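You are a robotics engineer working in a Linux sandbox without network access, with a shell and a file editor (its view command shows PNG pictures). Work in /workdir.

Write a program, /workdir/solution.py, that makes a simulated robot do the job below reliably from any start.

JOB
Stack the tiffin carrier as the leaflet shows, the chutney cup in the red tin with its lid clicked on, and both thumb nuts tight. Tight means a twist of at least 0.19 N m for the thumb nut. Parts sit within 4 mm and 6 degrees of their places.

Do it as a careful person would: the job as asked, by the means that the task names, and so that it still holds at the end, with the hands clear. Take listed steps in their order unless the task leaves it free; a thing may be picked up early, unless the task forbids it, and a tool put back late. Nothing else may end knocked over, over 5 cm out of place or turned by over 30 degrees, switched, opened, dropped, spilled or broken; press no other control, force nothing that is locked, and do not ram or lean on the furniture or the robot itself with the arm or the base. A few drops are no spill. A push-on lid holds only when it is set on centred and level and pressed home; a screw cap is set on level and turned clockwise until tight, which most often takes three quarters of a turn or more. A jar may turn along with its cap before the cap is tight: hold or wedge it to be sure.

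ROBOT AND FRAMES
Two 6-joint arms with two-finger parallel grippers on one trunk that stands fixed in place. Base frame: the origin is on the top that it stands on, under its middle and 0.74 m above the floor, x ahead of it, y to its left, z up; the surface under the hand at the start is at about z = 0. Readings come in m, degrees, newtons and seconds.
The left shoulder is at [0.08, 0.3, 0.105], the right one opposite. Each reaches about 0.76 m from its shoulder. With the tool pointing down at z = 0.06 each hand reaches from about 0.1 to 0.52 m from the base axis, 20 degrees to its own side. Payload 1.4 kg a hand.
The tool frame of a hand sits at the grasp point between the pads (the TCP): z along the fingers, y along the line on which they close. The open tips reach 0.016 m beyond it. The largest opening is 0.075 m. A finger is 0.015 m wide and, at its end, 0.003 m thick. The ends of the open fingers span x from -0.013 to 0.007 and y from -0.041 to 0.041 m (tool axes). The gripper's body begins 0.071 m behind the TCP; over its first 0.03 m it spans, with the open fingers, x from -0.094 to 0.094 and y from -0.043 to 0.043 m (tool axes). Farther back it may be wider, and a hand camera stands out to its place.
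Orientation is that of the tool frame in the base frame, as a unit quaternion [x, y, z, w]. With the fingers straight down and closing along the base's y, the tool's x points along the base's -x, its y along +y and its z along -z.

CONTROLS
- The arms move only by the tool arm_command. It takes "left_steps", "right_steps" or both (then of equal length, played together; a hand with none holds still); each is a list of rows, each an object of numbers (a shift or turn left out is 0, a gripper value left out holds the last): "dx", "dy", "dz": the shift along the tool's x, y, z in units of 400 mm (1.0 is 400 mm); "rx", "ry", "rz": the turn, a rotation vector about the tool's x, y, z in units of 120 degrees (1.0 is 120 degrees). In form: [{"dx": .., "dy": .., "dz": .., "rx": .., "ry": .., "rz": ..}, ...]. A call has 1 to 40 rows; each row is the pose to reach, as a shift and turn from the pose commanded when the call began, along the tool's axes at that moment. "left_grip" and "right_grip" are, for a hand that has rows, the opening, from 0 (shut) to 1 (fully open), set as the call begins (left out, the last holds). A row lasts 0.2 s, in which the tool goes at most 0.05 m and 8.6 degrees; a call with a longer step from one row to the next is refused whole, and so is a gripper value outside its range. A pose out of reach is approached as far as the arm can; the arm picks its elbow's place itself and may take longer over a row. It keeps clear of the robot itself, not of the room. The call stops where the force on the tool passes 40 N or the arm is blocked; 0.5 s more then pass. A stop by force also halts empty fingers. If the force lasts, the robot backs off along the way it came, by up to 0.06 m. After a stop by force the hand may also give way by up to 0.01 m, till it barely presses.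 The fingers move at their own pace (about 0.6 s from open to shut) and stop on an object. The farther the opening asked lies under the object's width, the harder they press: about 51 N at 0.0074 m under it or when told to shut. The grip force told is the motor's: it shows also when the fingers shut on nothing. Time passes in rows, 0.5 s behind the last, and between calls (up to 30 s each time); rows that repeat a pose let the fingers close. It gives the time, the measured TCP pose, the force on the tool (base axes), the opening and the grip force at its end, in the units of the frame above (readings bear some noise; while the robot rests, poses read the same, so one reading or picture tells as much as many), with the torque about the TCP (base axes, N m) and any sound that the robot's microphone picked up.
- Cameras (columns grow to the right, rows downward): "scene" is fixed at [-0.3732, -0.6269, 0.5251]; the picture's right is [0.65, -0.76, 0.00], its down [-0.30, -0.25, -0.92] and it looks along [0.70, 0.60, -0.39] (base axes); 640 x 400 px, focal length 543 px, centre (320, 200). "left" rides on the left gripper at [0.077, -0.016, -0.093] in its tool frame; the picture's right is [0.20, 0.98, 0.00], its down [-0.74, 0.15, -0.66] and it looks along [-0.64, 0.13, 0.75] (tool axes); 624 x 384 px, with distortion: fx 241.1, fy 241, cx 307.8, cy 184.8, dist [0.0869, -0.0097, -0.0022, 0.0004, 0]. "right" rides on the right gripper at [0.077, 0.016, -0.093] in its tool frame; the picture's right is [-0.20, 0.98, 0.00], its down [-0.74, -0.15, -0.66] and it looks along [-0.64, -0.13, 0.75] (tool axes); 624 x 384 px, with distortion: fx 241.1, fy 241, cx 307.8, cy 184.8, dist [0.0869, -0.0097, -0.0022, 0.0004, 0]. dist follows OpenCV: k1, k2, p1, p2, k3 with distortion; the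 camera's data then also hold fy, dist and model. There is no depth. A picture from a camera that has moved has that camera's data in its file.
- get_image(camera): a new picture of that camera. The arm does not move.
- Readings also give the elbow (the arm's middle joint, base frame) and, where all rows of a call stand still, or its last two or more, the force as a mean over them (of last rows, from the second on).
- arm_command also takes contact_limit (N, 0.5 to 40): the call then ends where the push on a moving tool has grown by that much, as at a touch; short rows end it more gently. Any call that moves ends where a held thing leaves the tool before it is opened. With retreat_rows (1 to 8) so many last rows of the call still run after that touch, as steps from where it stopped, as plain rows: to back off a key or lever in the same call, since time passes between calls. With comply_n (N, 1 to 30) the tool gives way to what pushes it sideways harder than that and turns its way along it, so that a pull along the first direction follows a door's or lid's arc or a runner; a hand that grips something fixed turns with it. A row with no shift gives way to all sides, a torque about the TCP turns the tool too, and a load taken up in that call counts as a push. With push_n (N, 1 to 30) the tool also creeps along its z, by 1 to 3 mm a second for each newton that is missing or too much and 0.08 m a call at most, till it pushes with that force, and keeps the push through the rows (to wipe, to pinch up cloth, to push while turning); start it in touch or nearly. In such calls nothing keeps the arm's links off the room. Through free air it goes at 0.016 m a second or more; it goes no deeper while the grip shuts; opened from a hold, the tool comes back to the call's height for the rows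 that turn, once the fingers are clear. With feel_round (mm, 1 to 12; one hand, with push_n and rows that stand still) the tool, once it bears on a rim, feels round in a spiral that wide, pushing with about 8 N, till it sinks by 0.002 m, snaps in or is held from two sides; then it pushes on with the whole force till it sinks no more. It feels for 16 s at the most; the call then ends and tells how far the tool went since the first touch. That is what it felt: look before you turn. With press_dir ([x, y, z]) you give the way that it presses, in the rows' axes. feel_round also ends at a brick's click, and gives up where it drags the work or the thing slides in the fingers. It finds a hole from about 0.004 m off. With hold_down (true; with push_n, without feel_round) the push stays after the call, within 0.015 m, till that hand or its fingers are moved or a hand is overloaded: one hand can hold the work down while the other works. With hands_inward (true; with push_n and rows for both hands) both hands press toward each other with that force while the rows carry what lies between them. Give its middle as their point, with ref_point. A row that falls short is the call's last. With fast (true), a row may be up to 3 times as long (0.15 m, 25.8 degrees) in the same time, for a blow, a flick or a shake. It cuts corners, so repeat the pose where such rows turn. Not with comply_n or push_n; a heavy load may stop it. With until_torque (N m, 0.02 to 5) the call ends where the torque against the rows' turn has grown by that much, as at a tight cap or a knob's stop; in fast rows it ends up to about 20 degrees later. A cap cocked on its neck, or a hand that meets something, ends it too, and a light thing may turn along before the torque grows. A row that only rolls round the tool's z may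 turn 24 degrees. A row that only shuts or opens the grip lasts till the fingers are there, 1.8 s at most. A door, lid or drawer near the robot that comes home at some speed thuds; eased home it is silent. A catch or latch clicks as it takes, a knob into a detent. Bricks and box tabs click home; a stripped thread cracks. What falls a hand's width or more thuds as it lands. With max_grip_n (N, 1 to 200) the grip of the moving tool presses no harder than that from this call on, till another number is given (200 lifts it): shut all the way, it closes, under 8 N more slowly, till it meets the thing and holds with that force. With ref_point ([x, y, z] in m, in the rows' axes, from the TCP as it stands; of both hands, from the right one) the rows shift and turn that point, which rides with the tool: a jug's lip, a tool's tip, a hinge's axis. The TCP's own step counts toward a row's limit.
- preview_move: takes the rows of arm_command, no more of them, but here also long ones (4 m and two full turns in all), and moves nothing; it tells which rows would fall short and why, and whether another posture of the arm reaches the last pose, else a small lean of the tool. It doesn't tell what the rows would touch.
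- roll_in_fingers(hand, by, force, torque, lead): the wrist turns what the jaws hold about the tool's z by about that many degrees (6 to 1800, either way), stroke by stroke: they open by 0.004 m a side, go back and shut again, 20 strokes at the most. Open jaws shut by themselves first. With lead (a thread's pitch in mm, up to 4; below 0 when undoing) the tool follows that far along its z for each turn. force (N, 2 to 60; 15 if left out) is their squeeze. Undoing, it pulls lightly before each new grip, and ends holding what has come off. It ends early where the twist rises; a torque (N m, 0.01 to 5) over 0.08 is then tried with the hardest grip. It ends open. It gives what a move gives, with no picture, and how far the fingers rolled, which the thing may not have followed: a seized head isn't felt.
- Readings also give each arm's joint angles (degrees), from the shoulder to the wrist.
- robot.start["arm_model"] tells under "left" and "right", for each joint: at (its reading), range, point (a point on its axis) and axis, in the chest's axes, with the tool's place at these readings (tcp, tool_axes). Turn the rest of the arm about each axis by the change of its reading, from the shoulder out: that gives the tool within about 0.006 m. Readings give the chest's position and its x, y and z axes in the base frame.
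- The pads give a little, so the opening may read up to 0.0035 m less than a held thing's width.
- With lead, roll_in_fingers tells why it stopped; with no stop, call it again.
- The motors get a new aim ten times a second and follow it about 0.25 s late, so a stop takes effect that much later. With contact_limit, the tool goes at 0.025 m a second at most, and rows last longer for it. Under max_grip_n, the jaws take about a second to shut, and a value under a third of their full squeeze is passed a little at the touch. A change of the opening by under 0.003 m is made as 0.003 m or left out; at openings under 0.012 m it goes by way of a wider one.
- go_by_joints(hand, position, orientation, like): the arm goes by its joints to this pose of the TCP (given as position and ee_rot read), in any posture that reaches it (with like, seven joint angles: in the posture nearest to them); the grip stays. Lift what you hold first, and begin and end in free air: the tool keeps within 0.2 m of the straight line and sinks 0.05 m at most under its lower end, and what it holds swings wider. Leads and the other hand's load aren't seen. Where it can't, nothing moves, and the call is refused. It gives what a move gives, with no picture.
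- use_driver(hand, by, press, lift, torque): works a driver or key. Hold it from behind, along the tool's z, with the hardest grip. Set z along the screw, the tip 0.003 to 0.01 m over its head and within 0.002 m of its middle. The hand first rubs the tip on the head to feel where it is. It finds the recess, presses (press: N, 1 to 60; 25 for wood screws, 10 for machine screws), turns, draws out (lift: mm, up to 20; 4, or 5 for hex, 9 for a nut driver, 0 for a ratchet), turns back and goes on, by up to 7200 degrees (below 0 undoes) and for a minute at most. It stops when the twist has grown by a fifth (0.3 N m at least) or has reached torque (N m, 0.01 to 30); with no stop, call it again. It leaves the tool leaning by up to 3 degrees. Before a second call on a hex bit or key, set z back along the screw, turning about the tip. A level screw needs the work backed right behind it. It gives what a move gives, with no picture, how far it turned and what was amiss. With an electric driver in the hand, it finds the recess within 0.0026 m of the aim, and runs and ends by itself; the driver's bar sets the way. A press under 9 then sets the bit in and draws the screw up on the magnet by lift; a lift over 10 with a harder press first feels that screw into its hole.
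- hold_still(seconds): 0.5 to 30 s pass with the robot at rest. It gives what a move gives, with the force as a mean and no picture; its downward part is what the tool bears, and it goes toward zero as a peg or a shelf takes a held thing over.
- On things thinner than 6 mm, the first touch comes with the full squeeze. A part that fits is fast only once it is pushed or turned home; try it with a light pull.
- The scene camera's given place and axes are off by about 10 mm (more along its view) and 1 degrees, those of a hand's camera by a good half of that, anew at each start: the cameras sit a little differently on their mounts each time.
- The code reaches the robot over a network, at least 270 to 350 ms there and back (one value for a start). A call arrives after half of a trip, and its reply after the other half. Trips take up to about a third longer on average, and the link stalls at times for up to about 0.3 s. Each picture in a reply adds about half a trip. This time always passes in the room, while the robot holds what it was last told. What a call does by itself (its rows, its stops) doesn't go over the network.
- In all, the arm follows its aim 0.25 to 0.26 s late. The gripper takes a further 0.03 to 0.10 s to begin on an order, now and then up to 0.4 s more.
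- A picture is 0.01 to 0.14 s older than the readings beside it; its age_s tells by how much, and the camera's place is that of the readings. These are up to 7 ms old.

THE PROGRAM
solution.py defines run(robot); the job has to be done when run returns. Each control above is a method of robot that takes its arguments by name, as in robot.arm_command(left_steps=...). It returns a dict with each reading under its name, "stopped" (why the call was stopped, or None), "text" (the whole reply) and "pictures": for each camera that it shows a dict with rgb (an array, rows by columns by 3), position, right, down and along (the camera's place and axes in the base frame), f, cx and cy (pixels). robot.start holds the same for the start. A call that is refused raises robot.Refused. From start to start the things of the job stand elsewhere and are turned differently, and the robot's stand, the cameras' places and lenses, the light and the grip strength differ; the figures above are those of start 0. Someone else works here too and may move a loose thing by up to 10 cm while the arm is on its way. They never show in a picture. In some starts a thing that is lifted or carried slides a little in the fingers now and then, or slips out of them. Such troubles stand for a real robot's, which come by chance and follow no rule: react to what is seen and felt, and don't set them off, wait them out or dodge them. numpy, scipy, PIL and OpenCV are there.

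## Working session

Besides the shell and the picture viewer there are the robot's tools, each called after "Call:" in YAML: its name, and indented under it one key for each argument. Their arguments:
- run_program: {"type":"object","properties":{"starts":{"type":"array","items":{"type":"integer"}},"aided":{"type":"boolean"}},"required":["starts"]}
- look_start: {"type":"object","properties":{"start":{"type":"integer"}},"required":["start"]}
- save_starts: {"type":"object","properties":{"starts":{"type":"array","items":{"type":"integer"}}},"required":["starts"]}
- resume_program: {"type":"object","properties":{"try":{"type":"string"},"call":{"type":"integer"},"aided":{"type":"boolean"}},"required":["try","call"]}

Start 0 reads:
time_s: 0.0
left_position: [0.3983, 0.2931, 0.1067]
left_ee_rot: [-0.004, 1.0, -0.008, -0.005]
left_contact_force: [-0.3, 0.2, -0.5]
left_torque: [0.0, 0.0, 0.0]
left_opening: 0.075
left_grip_force: 0.2
left_joint angles: [0.6, 25.2, 0.0, 78.0, 77.4, 89.1, 1.0]
left_elbow: [0.192, 0.299, 0.344]
right_position: [0.3983, -0.293, 0.1267]
right_ee_rot: [0.004, 1.0, 0.007, -0.001]
right_contact_force: [0.4, -0.3, 0.5]
right_torque: [0.05, 0.01, -0.01]
right_opening: 0.075
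right_grip_force: 0.0
right_joint angles: [0.7, 25.0, 0.0, 73.7, 81.4, 89.2, 1.1]
right_elbow: [0.1911, -0.298, 0.3442]
chest position: [-0.0002, 0.0001, 0.1051]
chest axes: [[1.0, 0.0, 0.0], [0.0, 1.0, 0.0], [0.0, 0.0, 1.0]]
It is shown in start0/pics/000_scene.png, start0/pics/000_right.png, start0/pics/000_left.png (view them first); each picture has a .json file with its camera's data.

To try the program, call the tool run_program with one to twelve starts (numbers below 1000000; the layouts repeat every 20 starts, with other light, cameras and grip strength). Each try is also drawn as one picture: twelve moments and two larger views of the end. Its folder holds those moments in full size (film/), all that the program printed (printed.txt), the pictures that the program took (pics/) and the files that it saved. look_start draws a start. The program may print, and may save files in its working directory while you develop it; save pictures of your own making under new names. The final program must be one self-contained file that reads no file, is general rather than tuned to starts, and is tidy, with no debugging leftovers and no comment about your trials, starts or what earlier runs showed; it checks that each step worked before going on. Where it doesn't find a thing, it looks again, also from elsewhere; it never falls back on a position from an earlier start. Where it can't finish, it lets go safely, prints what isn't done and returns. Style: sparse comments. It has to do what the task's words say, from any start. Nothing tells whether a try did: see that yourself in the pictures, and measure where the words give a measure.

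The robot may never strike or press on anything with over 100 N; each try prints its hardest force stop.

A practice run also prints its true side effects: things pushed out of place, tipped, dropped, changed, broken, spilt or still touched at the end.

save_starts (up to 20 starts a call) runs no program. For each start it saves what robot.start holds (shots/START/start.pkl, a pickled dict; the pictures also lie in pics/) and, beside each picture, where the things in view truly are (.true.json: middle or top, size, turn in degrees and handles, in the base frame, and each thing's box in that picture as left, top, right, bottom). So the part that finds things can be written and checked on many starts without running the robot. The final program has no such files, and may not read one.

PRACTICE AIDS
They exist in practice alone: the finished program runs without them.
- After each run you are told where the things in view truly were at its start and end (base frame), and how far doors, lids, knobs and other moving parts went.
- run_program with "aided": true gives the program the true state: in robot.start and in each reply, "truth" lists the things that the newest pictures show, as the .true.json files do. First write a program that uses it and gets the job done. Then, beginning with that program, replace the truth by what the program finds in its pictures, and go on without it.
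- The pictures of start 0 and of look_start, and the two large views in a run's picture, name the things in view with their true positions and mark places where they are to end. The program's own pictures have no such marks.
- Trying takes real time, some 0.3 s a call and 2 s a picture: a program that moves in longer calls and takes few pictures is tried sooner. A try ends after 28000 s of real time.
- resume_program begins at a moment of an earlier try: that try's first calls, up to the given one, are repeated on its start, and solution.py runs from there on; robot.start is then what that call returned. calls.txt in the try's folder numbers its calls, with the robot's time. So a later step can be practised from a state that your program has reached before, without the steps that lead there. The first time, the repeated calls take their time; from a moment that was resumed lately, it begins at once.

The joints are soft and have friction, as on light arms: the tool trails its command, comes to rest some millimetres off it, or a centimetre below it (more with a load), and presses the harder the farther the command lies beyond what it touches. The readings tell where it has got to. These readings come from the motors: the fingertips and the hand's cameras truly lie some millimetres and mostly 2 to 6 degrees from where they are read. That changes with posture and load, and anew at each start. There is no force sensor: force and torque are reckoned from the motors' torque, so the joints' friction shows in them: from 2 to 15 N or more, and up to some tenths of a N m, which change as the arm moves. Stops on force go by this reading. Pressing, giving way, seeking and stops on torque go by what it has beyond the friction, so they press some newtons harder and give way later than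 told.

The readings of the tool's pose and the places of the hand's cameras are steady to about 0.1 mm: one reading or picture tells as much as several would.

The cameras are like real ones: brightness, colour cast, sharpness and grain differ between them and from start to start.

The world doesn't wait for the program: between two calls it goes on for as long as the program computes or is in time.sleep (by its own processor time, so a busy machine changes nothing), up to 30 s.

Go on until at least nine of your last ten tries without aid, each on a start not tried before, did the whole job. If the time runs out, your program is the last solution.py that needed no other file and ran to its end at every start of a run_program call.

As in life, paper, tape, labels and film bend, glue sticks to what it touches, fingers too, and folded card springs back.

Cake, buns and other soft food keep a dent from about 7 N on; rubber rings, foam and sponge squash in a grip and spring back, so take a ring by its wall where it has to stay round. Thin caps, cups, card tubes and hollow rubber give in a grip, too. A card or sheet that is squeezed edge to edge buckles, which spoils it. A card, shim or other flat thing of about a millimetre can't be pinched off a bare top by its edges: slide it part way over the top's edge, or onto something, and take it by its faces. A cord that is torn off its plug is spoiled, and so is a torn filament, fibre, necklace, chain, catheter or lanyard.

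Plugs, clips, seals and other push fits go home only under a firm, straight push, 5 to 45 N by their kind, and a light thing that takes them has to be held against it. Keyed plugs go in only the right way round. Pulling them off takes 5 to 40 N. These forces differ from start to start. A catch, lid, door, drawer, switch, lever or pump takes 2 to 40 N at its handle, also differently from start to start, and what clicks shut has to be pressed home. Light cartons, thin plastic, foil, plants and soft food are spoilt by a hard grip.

```bash
cd /workdir; ls -laR . | head -50; cat start0/pics/*.json; nproc; free -g; python3 -V; pip list 2>/dev/null
```

```text
.:
total 16
drwxr-xr-x  4 agent agent 4096 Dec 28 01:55 .
drwxr-xr-x 22 root  root  4096 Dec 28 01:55 ..
drwxr-xr-x  2 agent agent 4096 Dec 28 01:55 pics
drwxr-xr-x  3 agent agent 4096 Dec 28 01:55 start0

./pics:
total 8
drwxr-xr-x 2 agent agent 4096 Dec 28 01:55 .
drwxr-xr-x 4 agent agent 4096 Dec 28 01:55 ..

./start0:
total 12
drwxr-xr-x 3 agent agent 4096 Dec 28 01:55 .
drwxr-xr-x 4 agent agent 4096 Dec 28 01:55 ..
drwxr-xr-x 2 agent agent 4096 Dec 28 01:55 pics

./start0/pics:
total 1048
drwxr-xr-x 2 agent agent   4096 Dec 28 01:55 .
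drwxr-xr-x 3 agent agent   4096 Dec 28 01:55 ..
-rw-r--r-- 1 agent agent    278 Jan  1  1970 000_left.json
-rw-r--r-- 1 agent agent 358999 Jan  1  1970 000_left.png
-rw-r--r-- 1 agent agent    277 Jan  1  1970 000_right.json
-rw-r--r-- 1 agent agent 296283 Jan  1  1970 000_right.png
-rw-r--r-- 1 agent agent    200 Jan  1  1970 000_scene.json
-rw-r--r-- 1 agent agent 390598 Jan  1  1970 000_scene.png
{"position": [0.3214, 0.2779, 0.2002], "right": [-0.2101, 0.9776, -0.0127], "down": [0.7436, 0.1682, 0.6471], "along": [0.6348, 0.1265, -0.7623], "f": 241.1, "cx": 307.8, "cy": 184.8, "fy": 241.0, "dist": [0.0869, -0.0097, -0.0022, 0.0004, 0], "model": "radial", "age_s": 0.101}{"position": [0.3209, -0.2779, 0.2207], "right": [0.2098, 0.9776, 0.0143], "down": [0.7382, -0.168, 0.6534], "along": [0.6411, -0.1265, -0.757], "f": 241.1, "cx": 307.8, "cy": 184.8, "fy": 241.0, "dist": [0.0869, -0.0097, -0.0022, 0.0004, 0], "model": "radial", "age_s": 0.109}{"position": [-0.3732, -0.6269, 0.5251], "right": [0.6492, -0.7606, 0.0], "down": [-0.2965, -0.2531, -0.9209], "along": [0.7004, 0.5978, -0.3899], "f": 542.6, "cx": 320.0, "cy": 200.0, "age_s": 0.112}2
               total        used        free      shared  buff/cache   available
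Mem:               3           0           3           0           0           3
Swap:              0           0           0
Python 3.13.15
```

View /workdir/start0/pics/000_scene.png

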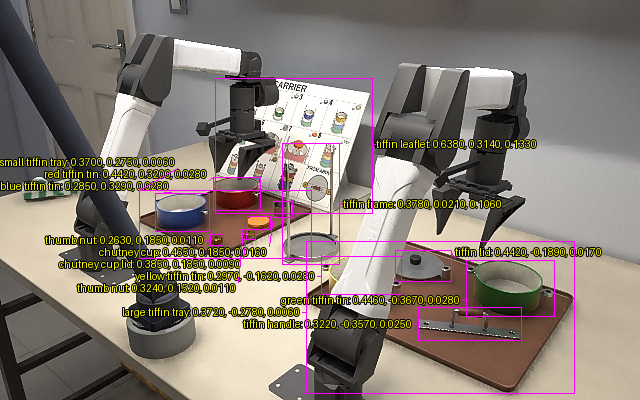

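View /workdir/start0/pics/000_right.png

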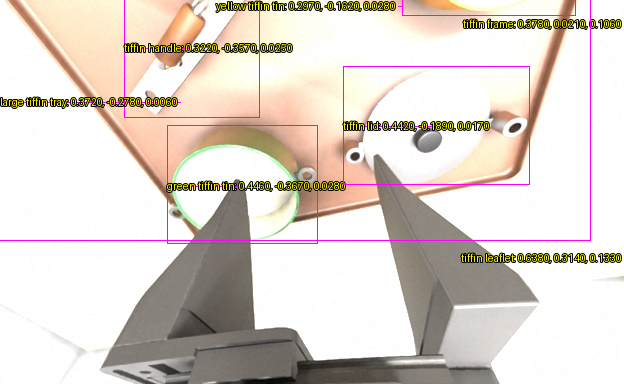

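View /workdir/start0/pics/000_left.png

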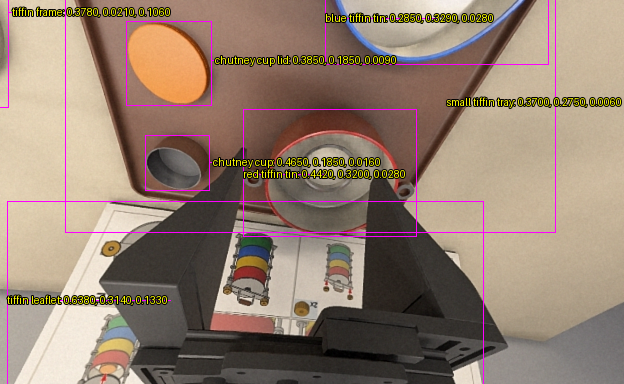

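Call:
save_starts:
  starts: [0,1,2,3,4,5,6,7,8,9,10,11,12,13,14,15,16,17,18,19]

```text
shots/0: start.pkl, pics/000_scene.true.json, pics/000_right.true.json, pics/000_left.true.json
shots/1: start.pkl, pics/000_scene.true.json, pics/000_right.true.json, pics/000_left.true.json
shots/2: start.pkl, pics/000_scene.true.json, pics/000_right.true.json, pics/000_left.true.json
shots/3: start.pkl, pics/000_scene.true.json, pics/000_right.true.json, pics/000_left.true.json
shots/4: start.pkl, pics/000_scene.true.json, pics/000_right.true.json, pics/000_left.true.json
shots/5: start.pkl, pics/000_scene.true.json, pics/000_right.true.json, pics/000_left.true.json
shots/6: start.pkl, pics/000_scene.true.json, pics/000_right.true.json, pics/000_left.true.json
shots/7: start.pkl, pics/000_scene.true.json, pics/000_right.true.json, pics/000_left.true.json
shots/8: start.pkl, pics/000_scene.true.json, pics/000_right.true.json, pics/000_left.true.json
shots/9: start.pkl, pics/000_scene.true.json, pics/000_right.true.json, pics/000_left.true.json
shots/10: start.pkl, pics/000_scene.true.json, pics/000_right.true.json, pics/000_left.true.json
shots/11: start.pkl, pics/000_scene.true.json, pics/000_right.true.json, pics/000_left.true.json
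shots/12: start.pkl, pics/000_scene.true.json, pics/000_right.true.json, pics/000_left.true.json
shots/13: start.pkl, pics/000_scene.true.json, pics/000_right.true.json, pics/000_left.true.json
shots/14: start.pkl, pics/000_scene.true.json, pics/000_right.true.json, pics/000_left.true.json
shots/15: start.pkl, pics/000_scene.true.json, pics/000_right.true.json, pics/000_left.true.json
shots/16: start.pkl, pics/000_scene.true.json, pics/000_right.true.json, pics/000_left.true.json
shots/17: start.pkl, pics/000_scene.true.json, pics/000_right.true.json, pics/000_left.true.json
shots/18: start.pkl, pics/000_scene.true.json, pics/000_right.true.json, pics/000_left.true.json
shots/19: start.pkl, pics/000_scene.true.json, pics/000_right.true.json, pics/000_left.true.json
```

Call:
look_start:
  start: 1

```text
time_s: 0.0
left_position: [0.3979, 0.2929, 0.1134]
left_ee_rot: [-0.003, 1.0, -0.008, -0.004]
left_contact_force: [0.1, -0.3, 0.2]
left_torque: [0.0, -0.01, 0.02]
left_opening: 0.075
left_grip_force: 0.0
left_joint angles: [0.6, 25.1, 0.0, 76.6, 78.8, 89.0, 1.0]
left_elbow: [0.1922, 0.2989, 0.344]
right_position: [0.3987, -0.2937, 0.121]
right_ee_rot: [-0.006, 1.0, 0.008, -0.009]
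right_contact_force: [1.1, -0.2, 0.9]
right_torque: [-0.05, -0.01, -0.02]
right_opening: 0.075
right_grip_force: 0.1
right_joint angles: [0.6, 25.9, 0.0, 73.7, 81.4, 89.1, -0.1]
right_elbow: [0.195, -0.2992, 0.342]
chest position: [0.0001, 0.0, 0.105]
chest axes: [[1.0, 0.0, 0.0], [0.0, 1.0, 0.0], [0.0, 0.0, 1.0]]
pictures: runs/002_start1/pics/000_scene.png, runs/002_start1/pics/000_right.png, runs/002_start1/pics/000_left.png
```

```bash
cd /workdir; ls -R shots/0; cat shots/0/pics/000_scene.true.json; echo; python3 -c "
import pickle
d=pickle.load(open('shots/0/start.pkl','rb'))
for k,v in d.items():
    if k=='pictures':
        for c,p in v.items(): print(c,{a:(b if a!='rgb' else b.shape) for a,b in p.items()})
    else: print(k,repr(v))
"; python3 -c "
import numpy,scipy,cv2,PIL;print(numpy.__version__,scipy.__version__,cv2.__version__,PIL.__version__)"; python3 -c "help('modules')" 2>/dev/null | tr -s ' ' | tr '\n' ' '; which gcc g++ cc clang
```

```text
shots/0:
pics
start.pkl

shots/0/pics:
000_left.json
000_left.png
000_left.true.json
000_right.json
000_right.png
000_right.true.json
000_scene.json
000_scene.png
000_scene.true.json
{"time_s": 0.0, "things": [{"name": "tiffin frame", "centre": [0.378, 0.021, 0.106], "size": [0.154, 0.116, 0.213], "yaw": 180.0, "tilt": 0, "foot_top_z": [0.0, 0.213], "box": [282, 143, 339, 264]}, {"name": "green tiffin tin", "centre": [0.446, -0.367, 0.028], "size": [0.149, 0.11, 0.048], "yaw": -85.0, "tilt": 0, "foot_top_z": [0.004, 0.052], "box": [466, 260, 554, 316]}, {"name": "blue tiffin tin", "centre": [0.285, 0.329, 0.028], "size": [0.149, 0.11, 0.048], "yaw": -75.0, "tilt": 0, "foot_top_z": [0.004, 0.052], "box": [155, 193, 209, 231]}, {"name": "yellow tiffin tin", "centre": [0.297, -0.162, 0.028], "size": [0.149, 0.11, 0.048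], "yaw": -76.0, "tilt": 0, "foot_top_z": [0.004, 0.052], "box": [321, 256, 401, 294]}, {"name": "red tiffin tin", "centre": [0.442, 0.32, 0.028], "size": [0.149, 0.11, 0.048], "yaw": -84.0, "tilt": 0, "foot_top_z": [0.004, 0.052], "box": [213, 177, 260, 210]}, {"name": "chutney cup", "centre": [0.465, 0.185, 0.016], "size": [0.044, 0.044, 0.024], "yaw": -90.0, "tilt": 0, "foot_top_z": [0.004, 0.028], "box": [273, 201, 292, 217]}, {"name": "tiffin lid", "centre": [0.442, -0.189, 0.017], "size": [0.149, 0.11, 0.025], "yaw": -93.0, "tilt": 0, "foot_top_z": [0.004, 0.029], "box": [395, 250, 451, 281]}, {"name": "tiffin handle", "centre": [0.322, -0.357, 0.025], "size": [0.156, 0.022, 0.041], "yaw": -61.0, "tilt": 0, "foot_top_z": [0.004, 0.045], "box": [418, 307, 521, 340]}, {"name": "chutney cup lid", "centre": [0.385, 0.185, 0.009], "size": [0.051, 0.051, 0.01], "yaw": -90.0, "tilt": 0, "foot_top_z": [0.004, 0.014], "box": [247, 216, 270, 229]}, {"name": "thumb nut", "centre": [0.324, 0.152, 0.011], "size": [0.027, 0.026, 0.014], "yaw": 136.0, "tilt": 0, "foot_top_z": [0.004, 0.019], "box": [242, 229, 255, 239]}, {"name": "thumb nut", "centre": [0.263, 0.185, 0.011], "size": [0.027, 0.026, 0.014], "yaw": -90.0, "tilt": 0, "foot_top_z": [0.004, 0.019], "box": [210, 234, 223, 245]}, {"name": "small tiffin tray", "centre": [0.37, 0.275, 0.006], "size": [0.28, 0.3, 0.012], "yaw": -90.0, "tilt": 0, "foot_top_z": [0.0, 0.012], "box": [139, 190, 311, 258]}, {"name": "large tiffin tray", "centre": [0.372, -0.278, 0.006], "size": [0.37, 0.3, 0.012], "yaw": -89.0, "tilt": 0, "foot_top_z": [0.0, 0.012], "box": [306, 241, 574, 393]}, {"name": "tiffin leaflet", "centre": [0.638, 0.314, 0.133], "size": [0.42, 0.193, 0.265], "yaw": -90.0, "tilt": 0, "foot_top_z": [0.0, 0.265], "box": [215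, 78, 372, 213]}]}
stopped None
text 'time_s: 0.0\nleft_position: [0.3983, 0.2931, 0.1067]\nleft_ee_rot: [-0.004, 1.0, -0.008, -0.005]\nleft_contact_force: [-0.3, 0.2, -0.5]\nleft_torque: [0.0, 0.0, 0.0]\nleft_opening: 0.075\nleft_grip_force: 0.2\nleft_joint angles: [0.6, 25.2, 0.0, 78.0, 77.4, 89.1, 1.0]\nleft_elbow: [0.192, 0.299, 0.344]\nright_position: [0.3983, -0.293, 0.1267]\nright_ee_rot: [0.004, 1.0, 0.007, -0.001]\nright_contact_force: [0.4, -0.3, 0.5]\nright_torque: [0.05, 0.01, -0.01]\nright_opening: 0.075\nright_grip_force: 0.0\nright_joint angles: [0.7, 25.0, 0.0, 73.7, 81.4, 89.2, 1.1]\nright_elbow: [0.1911, -0.298, 0.3442]\nchest position: [-0.0002, 0.0001, 0.1051]\nchest axes: [[1.0, 0.0, 0.0], [0.0, 1.0, 0.0], [0.0, 0.0, 1.0]]'
time_s 0.0
left_position [0.3983, 0.2931, 0.1067]
left_ee_rot [-0.004, 1.0, -0.008, -0.005]
left_contact_force [-0.3, 0.2, -0.5]
left_torque [0.0, 0.0, 0.0]
left_opening 0.075
left_grip_force 0.2
left_joint angles [0.6, 25.2, 0.0, 78.0, 77.4, 89.1, 1.0]
left_elbow [0.192, 0.299, 0.344]
right_position [0.3983, -0.293, 0.1267]
right_ee_rot [0.004, 1.0, 0.007, -0.001]
right_contact_force [0.4, -0.3, 0.5]
right_torque [0.05, 0.01, -0.01]
right_opening 0.075
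right_grip_force 0.0
right_joint angles [0.7, 25.0, 0.0, 73.7, 81.4, 89.2, 1.1]
right_elbow [0.1911, -0.298, 0.3442]
chest position [-0.0002, 0.0001, 0.1051]
chest axes [[1.0, 0.0, 0.0], [0.0, 1.0, 0.0], [0.0, 0.0, 1.0]]
scene {'position': array([-0.3732, -0.6269,  0.5251]), 'right': array([ 0.6492, -0.7606,  0.    ]), 'down': array([-0.2965, -0.2531, -0.9209]), 'along': array([ 0.7004,  0.5978, -0.3899]), 'f': 542.6, 'cx': 320.0, 'cy': 200.0, 'age_s': 0.112, 'rgb': (400, 640, 3)}
right {'position': array([ 0.3209, -0.2779,  0.2207]), 'right': array([0.2098, 0.9776, 0.0143]), 'down': array([ 0.7382, -0.168 ,  0.6534]), 'along': array([ 0.6411, -0.1265, -0.757 ]), 'f': 241.1, 'cx': 307.8, 'cy': 184.8, 'fy': 241.0, 'dist': array([ 0.0869, -0.0097, -0.0022,  0.0004,  0.    ]), 'model': 'radial', 'age_s': 0.109, 'rgb': (384, 624, 3)}
left {'position': array([0.3214, 0.2779, 0.2002]), 'right': array([-0.2101,  0.9776, -0.0127]), 'down': array([0.7436, 0.1682, 0.6471]), 'along': array([ 0.6348,  0.1265, -0.7623]), 'f': 241.1, 'cx': 307.8, 'cy': 184.8, 'fy': 241.0, 'dist': array([ 0.0869, -0.0097, -0.0022,  0.0004,  0.    ]), 'model': 'radial', 'age_s': 0.101, 'rgb': (384, 624, 3)}
arm_model {'left': {'at': [0.61, 25.18, 0.0, 77.98, 77.42, 89.1, 0.99], 'range': [[-148.0, 173.0], [-88.0, 118.0], [0.0, 0.0], [2.0, 175.0], [-88.0, 88.0], [2.0, 178.0], [-118.0, 118.0]], 'point': [[0.06, 0.3, -0.0409], [0.08, 0.2998, 0.0], [0.08, 0.2998, 0.0], [0.1923, 0.2986, 0.239], [0.4445, 0.2959, 0.2416], [0.4833, 0.2955, 0.1672], [0.4434, 0.2954, 0.1323]], 'axis': [[0.0, 0.0, -1.0], [0.0106, 0.9999, 0.0], [0.0, 0.0, 0.0], [0.0106, 0.9999, 0.0], [0.0106, 0.9999, 0.0], [0.9999, -0.0106, -0.01], [0.0102, 0.0156, 0.9998]], 'slides': [False, False, False, False, False, False, False], 'tcp': [0.3981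, 0.2931, 0.0018], 'tool_axes': [[-0.9999, -0.0067, 0.0103], [-0.0069, 0.9999, -0.0155], [-0.0102, -0.0156, -0.9998]]}, 'right': {'at': [0.68, 24.97, 0.0, 73.7, 81.43, 89.19, 1.09], 'range': [[-148.0, 173.0], [-88.0, 118.0], [0.0, 0.0], [2.0, 175.0], [-88.0, 88.0], [2.0, 178.0], [-118.0, 118.0]], 'point': [[0.06, -0.3, -0.0409], [0.08, -0.2997, 0.0], [0.08, -0.2997, 0.0], [0.1915, -0.2984, 0.2394], [0.4427, -0.2955, 0.2617], [0.482, -0.295, 0.1876], [0.4425, -0.295, 0.1524]], 'axis': [[0.0, 0.0, 1.0], [-0.0118, 0.9999, 0.0], [0.0, 0.0, 0.0], [-0.0118, 0.9999, 0.0], [-0.0118, 0.9999, 0.0], [-0.9999, -0.0118, 0.0018], [-0.002, 0.0142, -0.9999]], 'slides': [False, False, False, False, False, False, False], 'tcp': [0.3982, -0.2928, 0.0215], 'tool_axes': [[-1.0, 0.0072, 0.0021], [0.0072, 0.9999, 0.0142], [-0.002, 0.0142, -0.9999]]}}
2.3.5 1.16.1 4.12.0 12.3.0
 Please wait a moment while I gather a list of all available modules...  OpenGL _stat fcntl readline PIL _statistics filecmp reprlib __future__ _string fileinput resource __hello__ _strptime fnmatch rlcompleter __phello__ _struct fractions robot_link _abc _suggestions fsspec runpy _aix_support _symtable ftplib sched _android_support _sysconfig functools scipy _apple_support _sysconfigdata__linux_x86_64-linux-gnu gc secrets _ast _testbuffer genericpath select _asyncio _testcapi getopt selectors _bisect _testclinic getpass shelve _blake2 _testclinic_limited gettext shlex _bz2 _testexternalinspection glfw shutil _codecs _testimportmultiple glob signal _codecs_cn _testinternalcapi graphlib site _codecs_hk _testlimitedcapi grp smtplib _codecs_iso2022 _testmultiphase gzip socket _codecs_jp _testsinglephase hashlib socketserver _codecs_kr _thread heapq sqlite3 _codecs_tw _threading_local hmac sre_compile _collections _tokenize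 html sre_constants _collections_abc _tracemalloc http sre_parse _colorize _typing idlelib ssl _compat_pickle _uuid imaplib stat _compression _warnings importlib statistics _contextvars _weakref importlib_resources string _csv _weakrefset inspect stringprep _ctypes _xxtestfuzz io struct _ctypes_test _zoneinfo ipaddress subprocess _curses abc itertools symtable _curses_panel absl json sys _datetime antigravity keyword sysconfig _dbm argparse linecache syslog _decimal array locale tabnanny _elementtree ast logging tarfile _functools asyncio lzma tempfile _gdbm atexit mailbox termios _hashlib base64 marshal test _heapq bdb math textwrap _imp binascii mimetypes this _interpchannels bisect mmap threading _interpqueues builtins modulefinder time _interpreters bz2 mujoco timeit _io cProfile multiprocessing tkinter _ios_support calendar netrc token _json cmath ntpath tokenize _locale cmd nturl2path tomllib _lsprof code numbers trace _lzma codecs numpy traceback _markupbase codeop opcode tracemalloc _md5 collections operator tty _multibytecodec colorsys optparse turtle _multiprocessing compileall os turtledemo _opcode concurrent pathlib types _opcode_metadata configparser pdb typing _operator contextlib pickle typing_extensions _osx_support contextvars pickletools unicodedata _pickle copy pkgutil unittest _posixshmem copyreg platform urllib _posixsubprocess csv plistlib uuid _py_abc ctypes poplib venv _pydatetime curses posix warnings _pydecimal cv2 posixpath wave _pyio dataclasses pprint weakref _pylong datetime profile webbrowser _pyrepl dbm pstats wsgiref _queue decimal pty xml _random difflib pwd xmlrpc _sha1 dis py_compile xxlimited _sha2 doctest pyclbr xxlimited_35 _sha3 email pydoc xxsubtype _signal encodings pydoc_data zipapp _sitebuiltins ensurepip pyexpat zipfile _socket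 enum queue zipimport _sqlite3 errno quopri zipp _sre etils random zlib _ssl faulthandler re zoneinfo  Enter any module name to get more help. Or, type "modules spam" to search for modules whose name or summary contain the string "spam".  which: no gcc in (/usr/local/sbin:/usr/local/bin:/usr/sbin:/usr/bin:/sbin:/bin)
which: no g++ in (/usr/local/sbin:/usr/local/bin:/usr/sbin:/usr/bin:/sbin:/bin)
which: no cc in (/usr/local/sbin:/usr/local/bin:/usr/sbin:/usr/bin:/sbin:/bin)
which: no clang in (/usr/local/sbin:/usr/local/bin:/usr/sbin:/usr/bin:/sbin:/bin)
```

View /workdir/runs/002_start1/pics/000_scene.png

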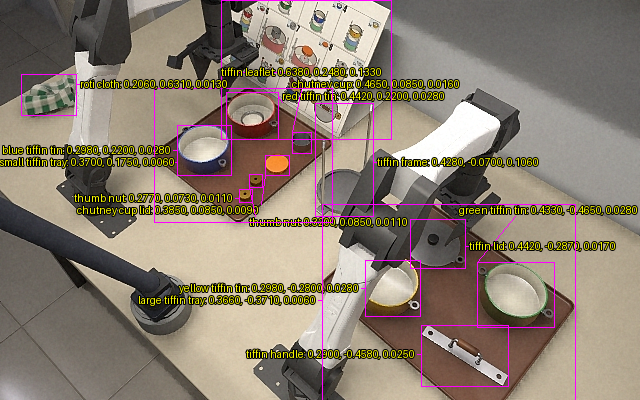

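```bash
cd /workdir; mkdir -p tmp; cat > tmp/survey.py <<'E'
import json,pickle,numpy as np,cv2
names={}
for s in range(20):
    th={}
    for c in ('scene','left','right'):
        for t in json.load(open(f'shots/{s}/pics/000_{c}.true.json'))['things']:
            th[(t['name'],tuple(t['centre']))]=t
    for k,t in th.items(): names.setdefault(t['name'],[]).append((s,t['centre'],t['yaw'],t['size']))
for n,l in names.items():
    print(n)
    for e in l: print('   ',*e)
E
python3 tmp/survey.py
python3 - <<'E'
import pickle,numpy as np,cv2
for g in range(0,20,4):
    rows=[]
    for s in range(g,g+4):
        d=pickle.load(open(f'/workdir/shots/{s}/start.pkl','rb'))
        ims=[cv2.resize(d['pictures'][c]['rgb'],(640,400)) for c in ('scene','left','right')]
        rows.append(np.hstack(ims))
        print(s,d['pictures']['scene']['position'],d['pictures']['scene']['f'],d['pictures']['left']['f'],d['pictures']['left']['dist'],d['pictures']['left']['rgb'].shape,d['left_position'],d['right_position'])
    cv2.imwrite(f'/workdir/tmp/sv{g}.png',np.vstack(rows)[:,:,::-1])
E
```

```text
0 [-0.3732 -0.6269  0.5251] 542.6 241.1 [ 0.0869 -0.0097 -0.0022  0.0004  0.    ] (384, 624, 3) [0.3983, 0.2931, 0.1067] [0.3983, -0.293, 0.1267]
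1 [-0.1535 -0.5206  0.9437] 549.5 241.1 [ 0.0869 -0.0097 -0.0022  0.0004  0.    ] (384, 624, 3) [0.3979, 0.2929, 0.1134] [0.3987, -0.2937, 0.121]
2 [-0.1056 -0.1987  1.426 ] 549.5 241.1 [ 0.0869 -0.0097 -0.0022  0.0004  0.    ] (384, 624, 3) [0.3982, 0.2935, 0.1105] [0.3991, -0.2942, 0.126]
3 [-0.2716 -0.6599  0.7665] 549.5 241.1 [ 0.0869 -0.0097 -0.0022  0.0004  0.    ] (384, 624, 3) [0.3982, 0.2936, 0.1125] [0.3994, -0.2926, 0.1212]
4 [-0.3931 -0.6328  0.7548] 549.5 241.1 [ 0.0869 -0.0097 -0.0022  0.0004  0.    ] (384, 624, 3) [0.3983, 0.2928, 0.109] [0.399, -0.2932, 0.1208]
5 [-0.2707 -0.5365  0.844 ] 549.5 241.1 [ 0.0869 -0.0097 -0.0022  0.0004  0.    ] (384, 624, 3) [0.397, 0.294, 0.1129] [0.3984, -0.2944, 0.1207]
6 [ 0.0291 -0.25    1.0954] 446.7 241.1 [ 0.0869 -0.0097 -0.0022  0.0004  0.    ] (384, 624, 3) [0.3978, 0.2933, 0.1118] [0.3985, -0.2948, 0.121]
7 [0.0474 0.1025 1.0806] 423.0 241.1 [ 0.0869 -0.0097 -0.0022  0.0004  0.    ] (384, 624, 3) [0.3985, 0.2937, 0.1123] [0.3979, -0.2935, 0.1212]
8 [-0.0741 -0.0156  0.6303] 259.7 241.1 [ 0.0869 -0.0097 -0.0022  0.0004  0.    ] (384, 624, 3) [0.397, 0.2926, 0.105] [0.3985, -0.2938, 0.1205]
9 [-0.7567  1.1603  1.0615] 549.5 241.1 [ 0.0869 -0.0097 -0.0022  0.0004  0.    ] (384, 624, 3) [0.3968, 0.2934, 0.1124] [0.3981, -0.2935, 0.1208]
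10 [0.0569 1.2292 0.6612] 549.5 241.1 [ 0.0869 -0.0097 -0.0022  0.0004  0.    ] (384, 624, 3) [0.3949, 0.2933, 0.121] [0.3985, -0.2935, 0.1228]
11 [-0.3254 -0.6926  0.7199] 549.5 241.1 [ 0.0869 -0.0097 -0.0022  0.0004  0.    ] (384, 624, 3) [0.3975, 0.2931, 0.1128] [0.3989, -0.294, 0.1213]
12 [-0.0758 -0.0227  0.6302] 271.7 241.1 [ 0.0869 -0.0097 -0.0022  0.0004  0.    ] (384, 624, 3) [0.3984, 0.2933, 0.1176] [0.3965, -0.2934, 0.1249]
13 [-0.314  -0.5491  0.7647] 549.5 241.1 [ 0.0869 -0.0097 -0.0022  0.0004  0.    ] (384, 624, 3) [0.3974, 0.2928, 0.1054] [0.3985, -0.2931, 0.1217]
14 [-0.2245  0.0415  1.4272] 549.5 241.1 [ 0.0869 -0.0097 -0.0022  0.0004  0.    ] (384, 624, 3) [0.398, 0.2939, 0.1121] [0.3994, -0.2947, 0.1215]
15 [-0.9783  1.5631  0.9887] 549.5 241.1 [ 0.0869 -0.0097 -0.0022  0.0004  0.    ] (384, 624, 3) [0.3984, 0.2943, 0.1126] [0.2711, -0.4612, 0.122]
16 [-0.3128 -0.778   1.2171] 549.5 241.1 [ 0.0869 -0.0097 -0.0022  0.0004  0.    ] (384, 624, 3) [0.3984, 0.2934, 0.114] [0.3984, -0.2938, 0.1227]
17 [ 0.0181 -0.3114  1.1201] 535.1 241.1 [ 0.0869 -0.0097 -0.0022  0.0004  0.    ] (384, 624, 3) [0.3972, 0.2934, 0.1129] [0.3986, -0.2942, 0.1212]
18 [-0.5059  0.6046  0.9922] 549.5 241.1 [ 0.0869 -0.0097 -0.0022  0.0004  0.    ] (384, 624, 3) [0.3979, 0.2932, 0.1139] [0.3977, -0.2938, 0.1222]
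19 [-0.236  -0.7171  1.272 ] 549.5 241.1 [ 0.0869 -0.0097 -0.0022  0.0004  0.    ] (384, 624, 3) [0.3977, 0.2936, 0.1125] [0.3978, -0.2936, 0.1211]Traceback (most recent call last):
  File "/workdir/tmp/survey.py", line 8, in <module>
    for k,t in th.items(): names.setdefault(t['name'],[]).append((s,t['centre'],t['yaw'],t['size']))
                                                                                ~^^^^^^^
KeyError: 'yaw'
```

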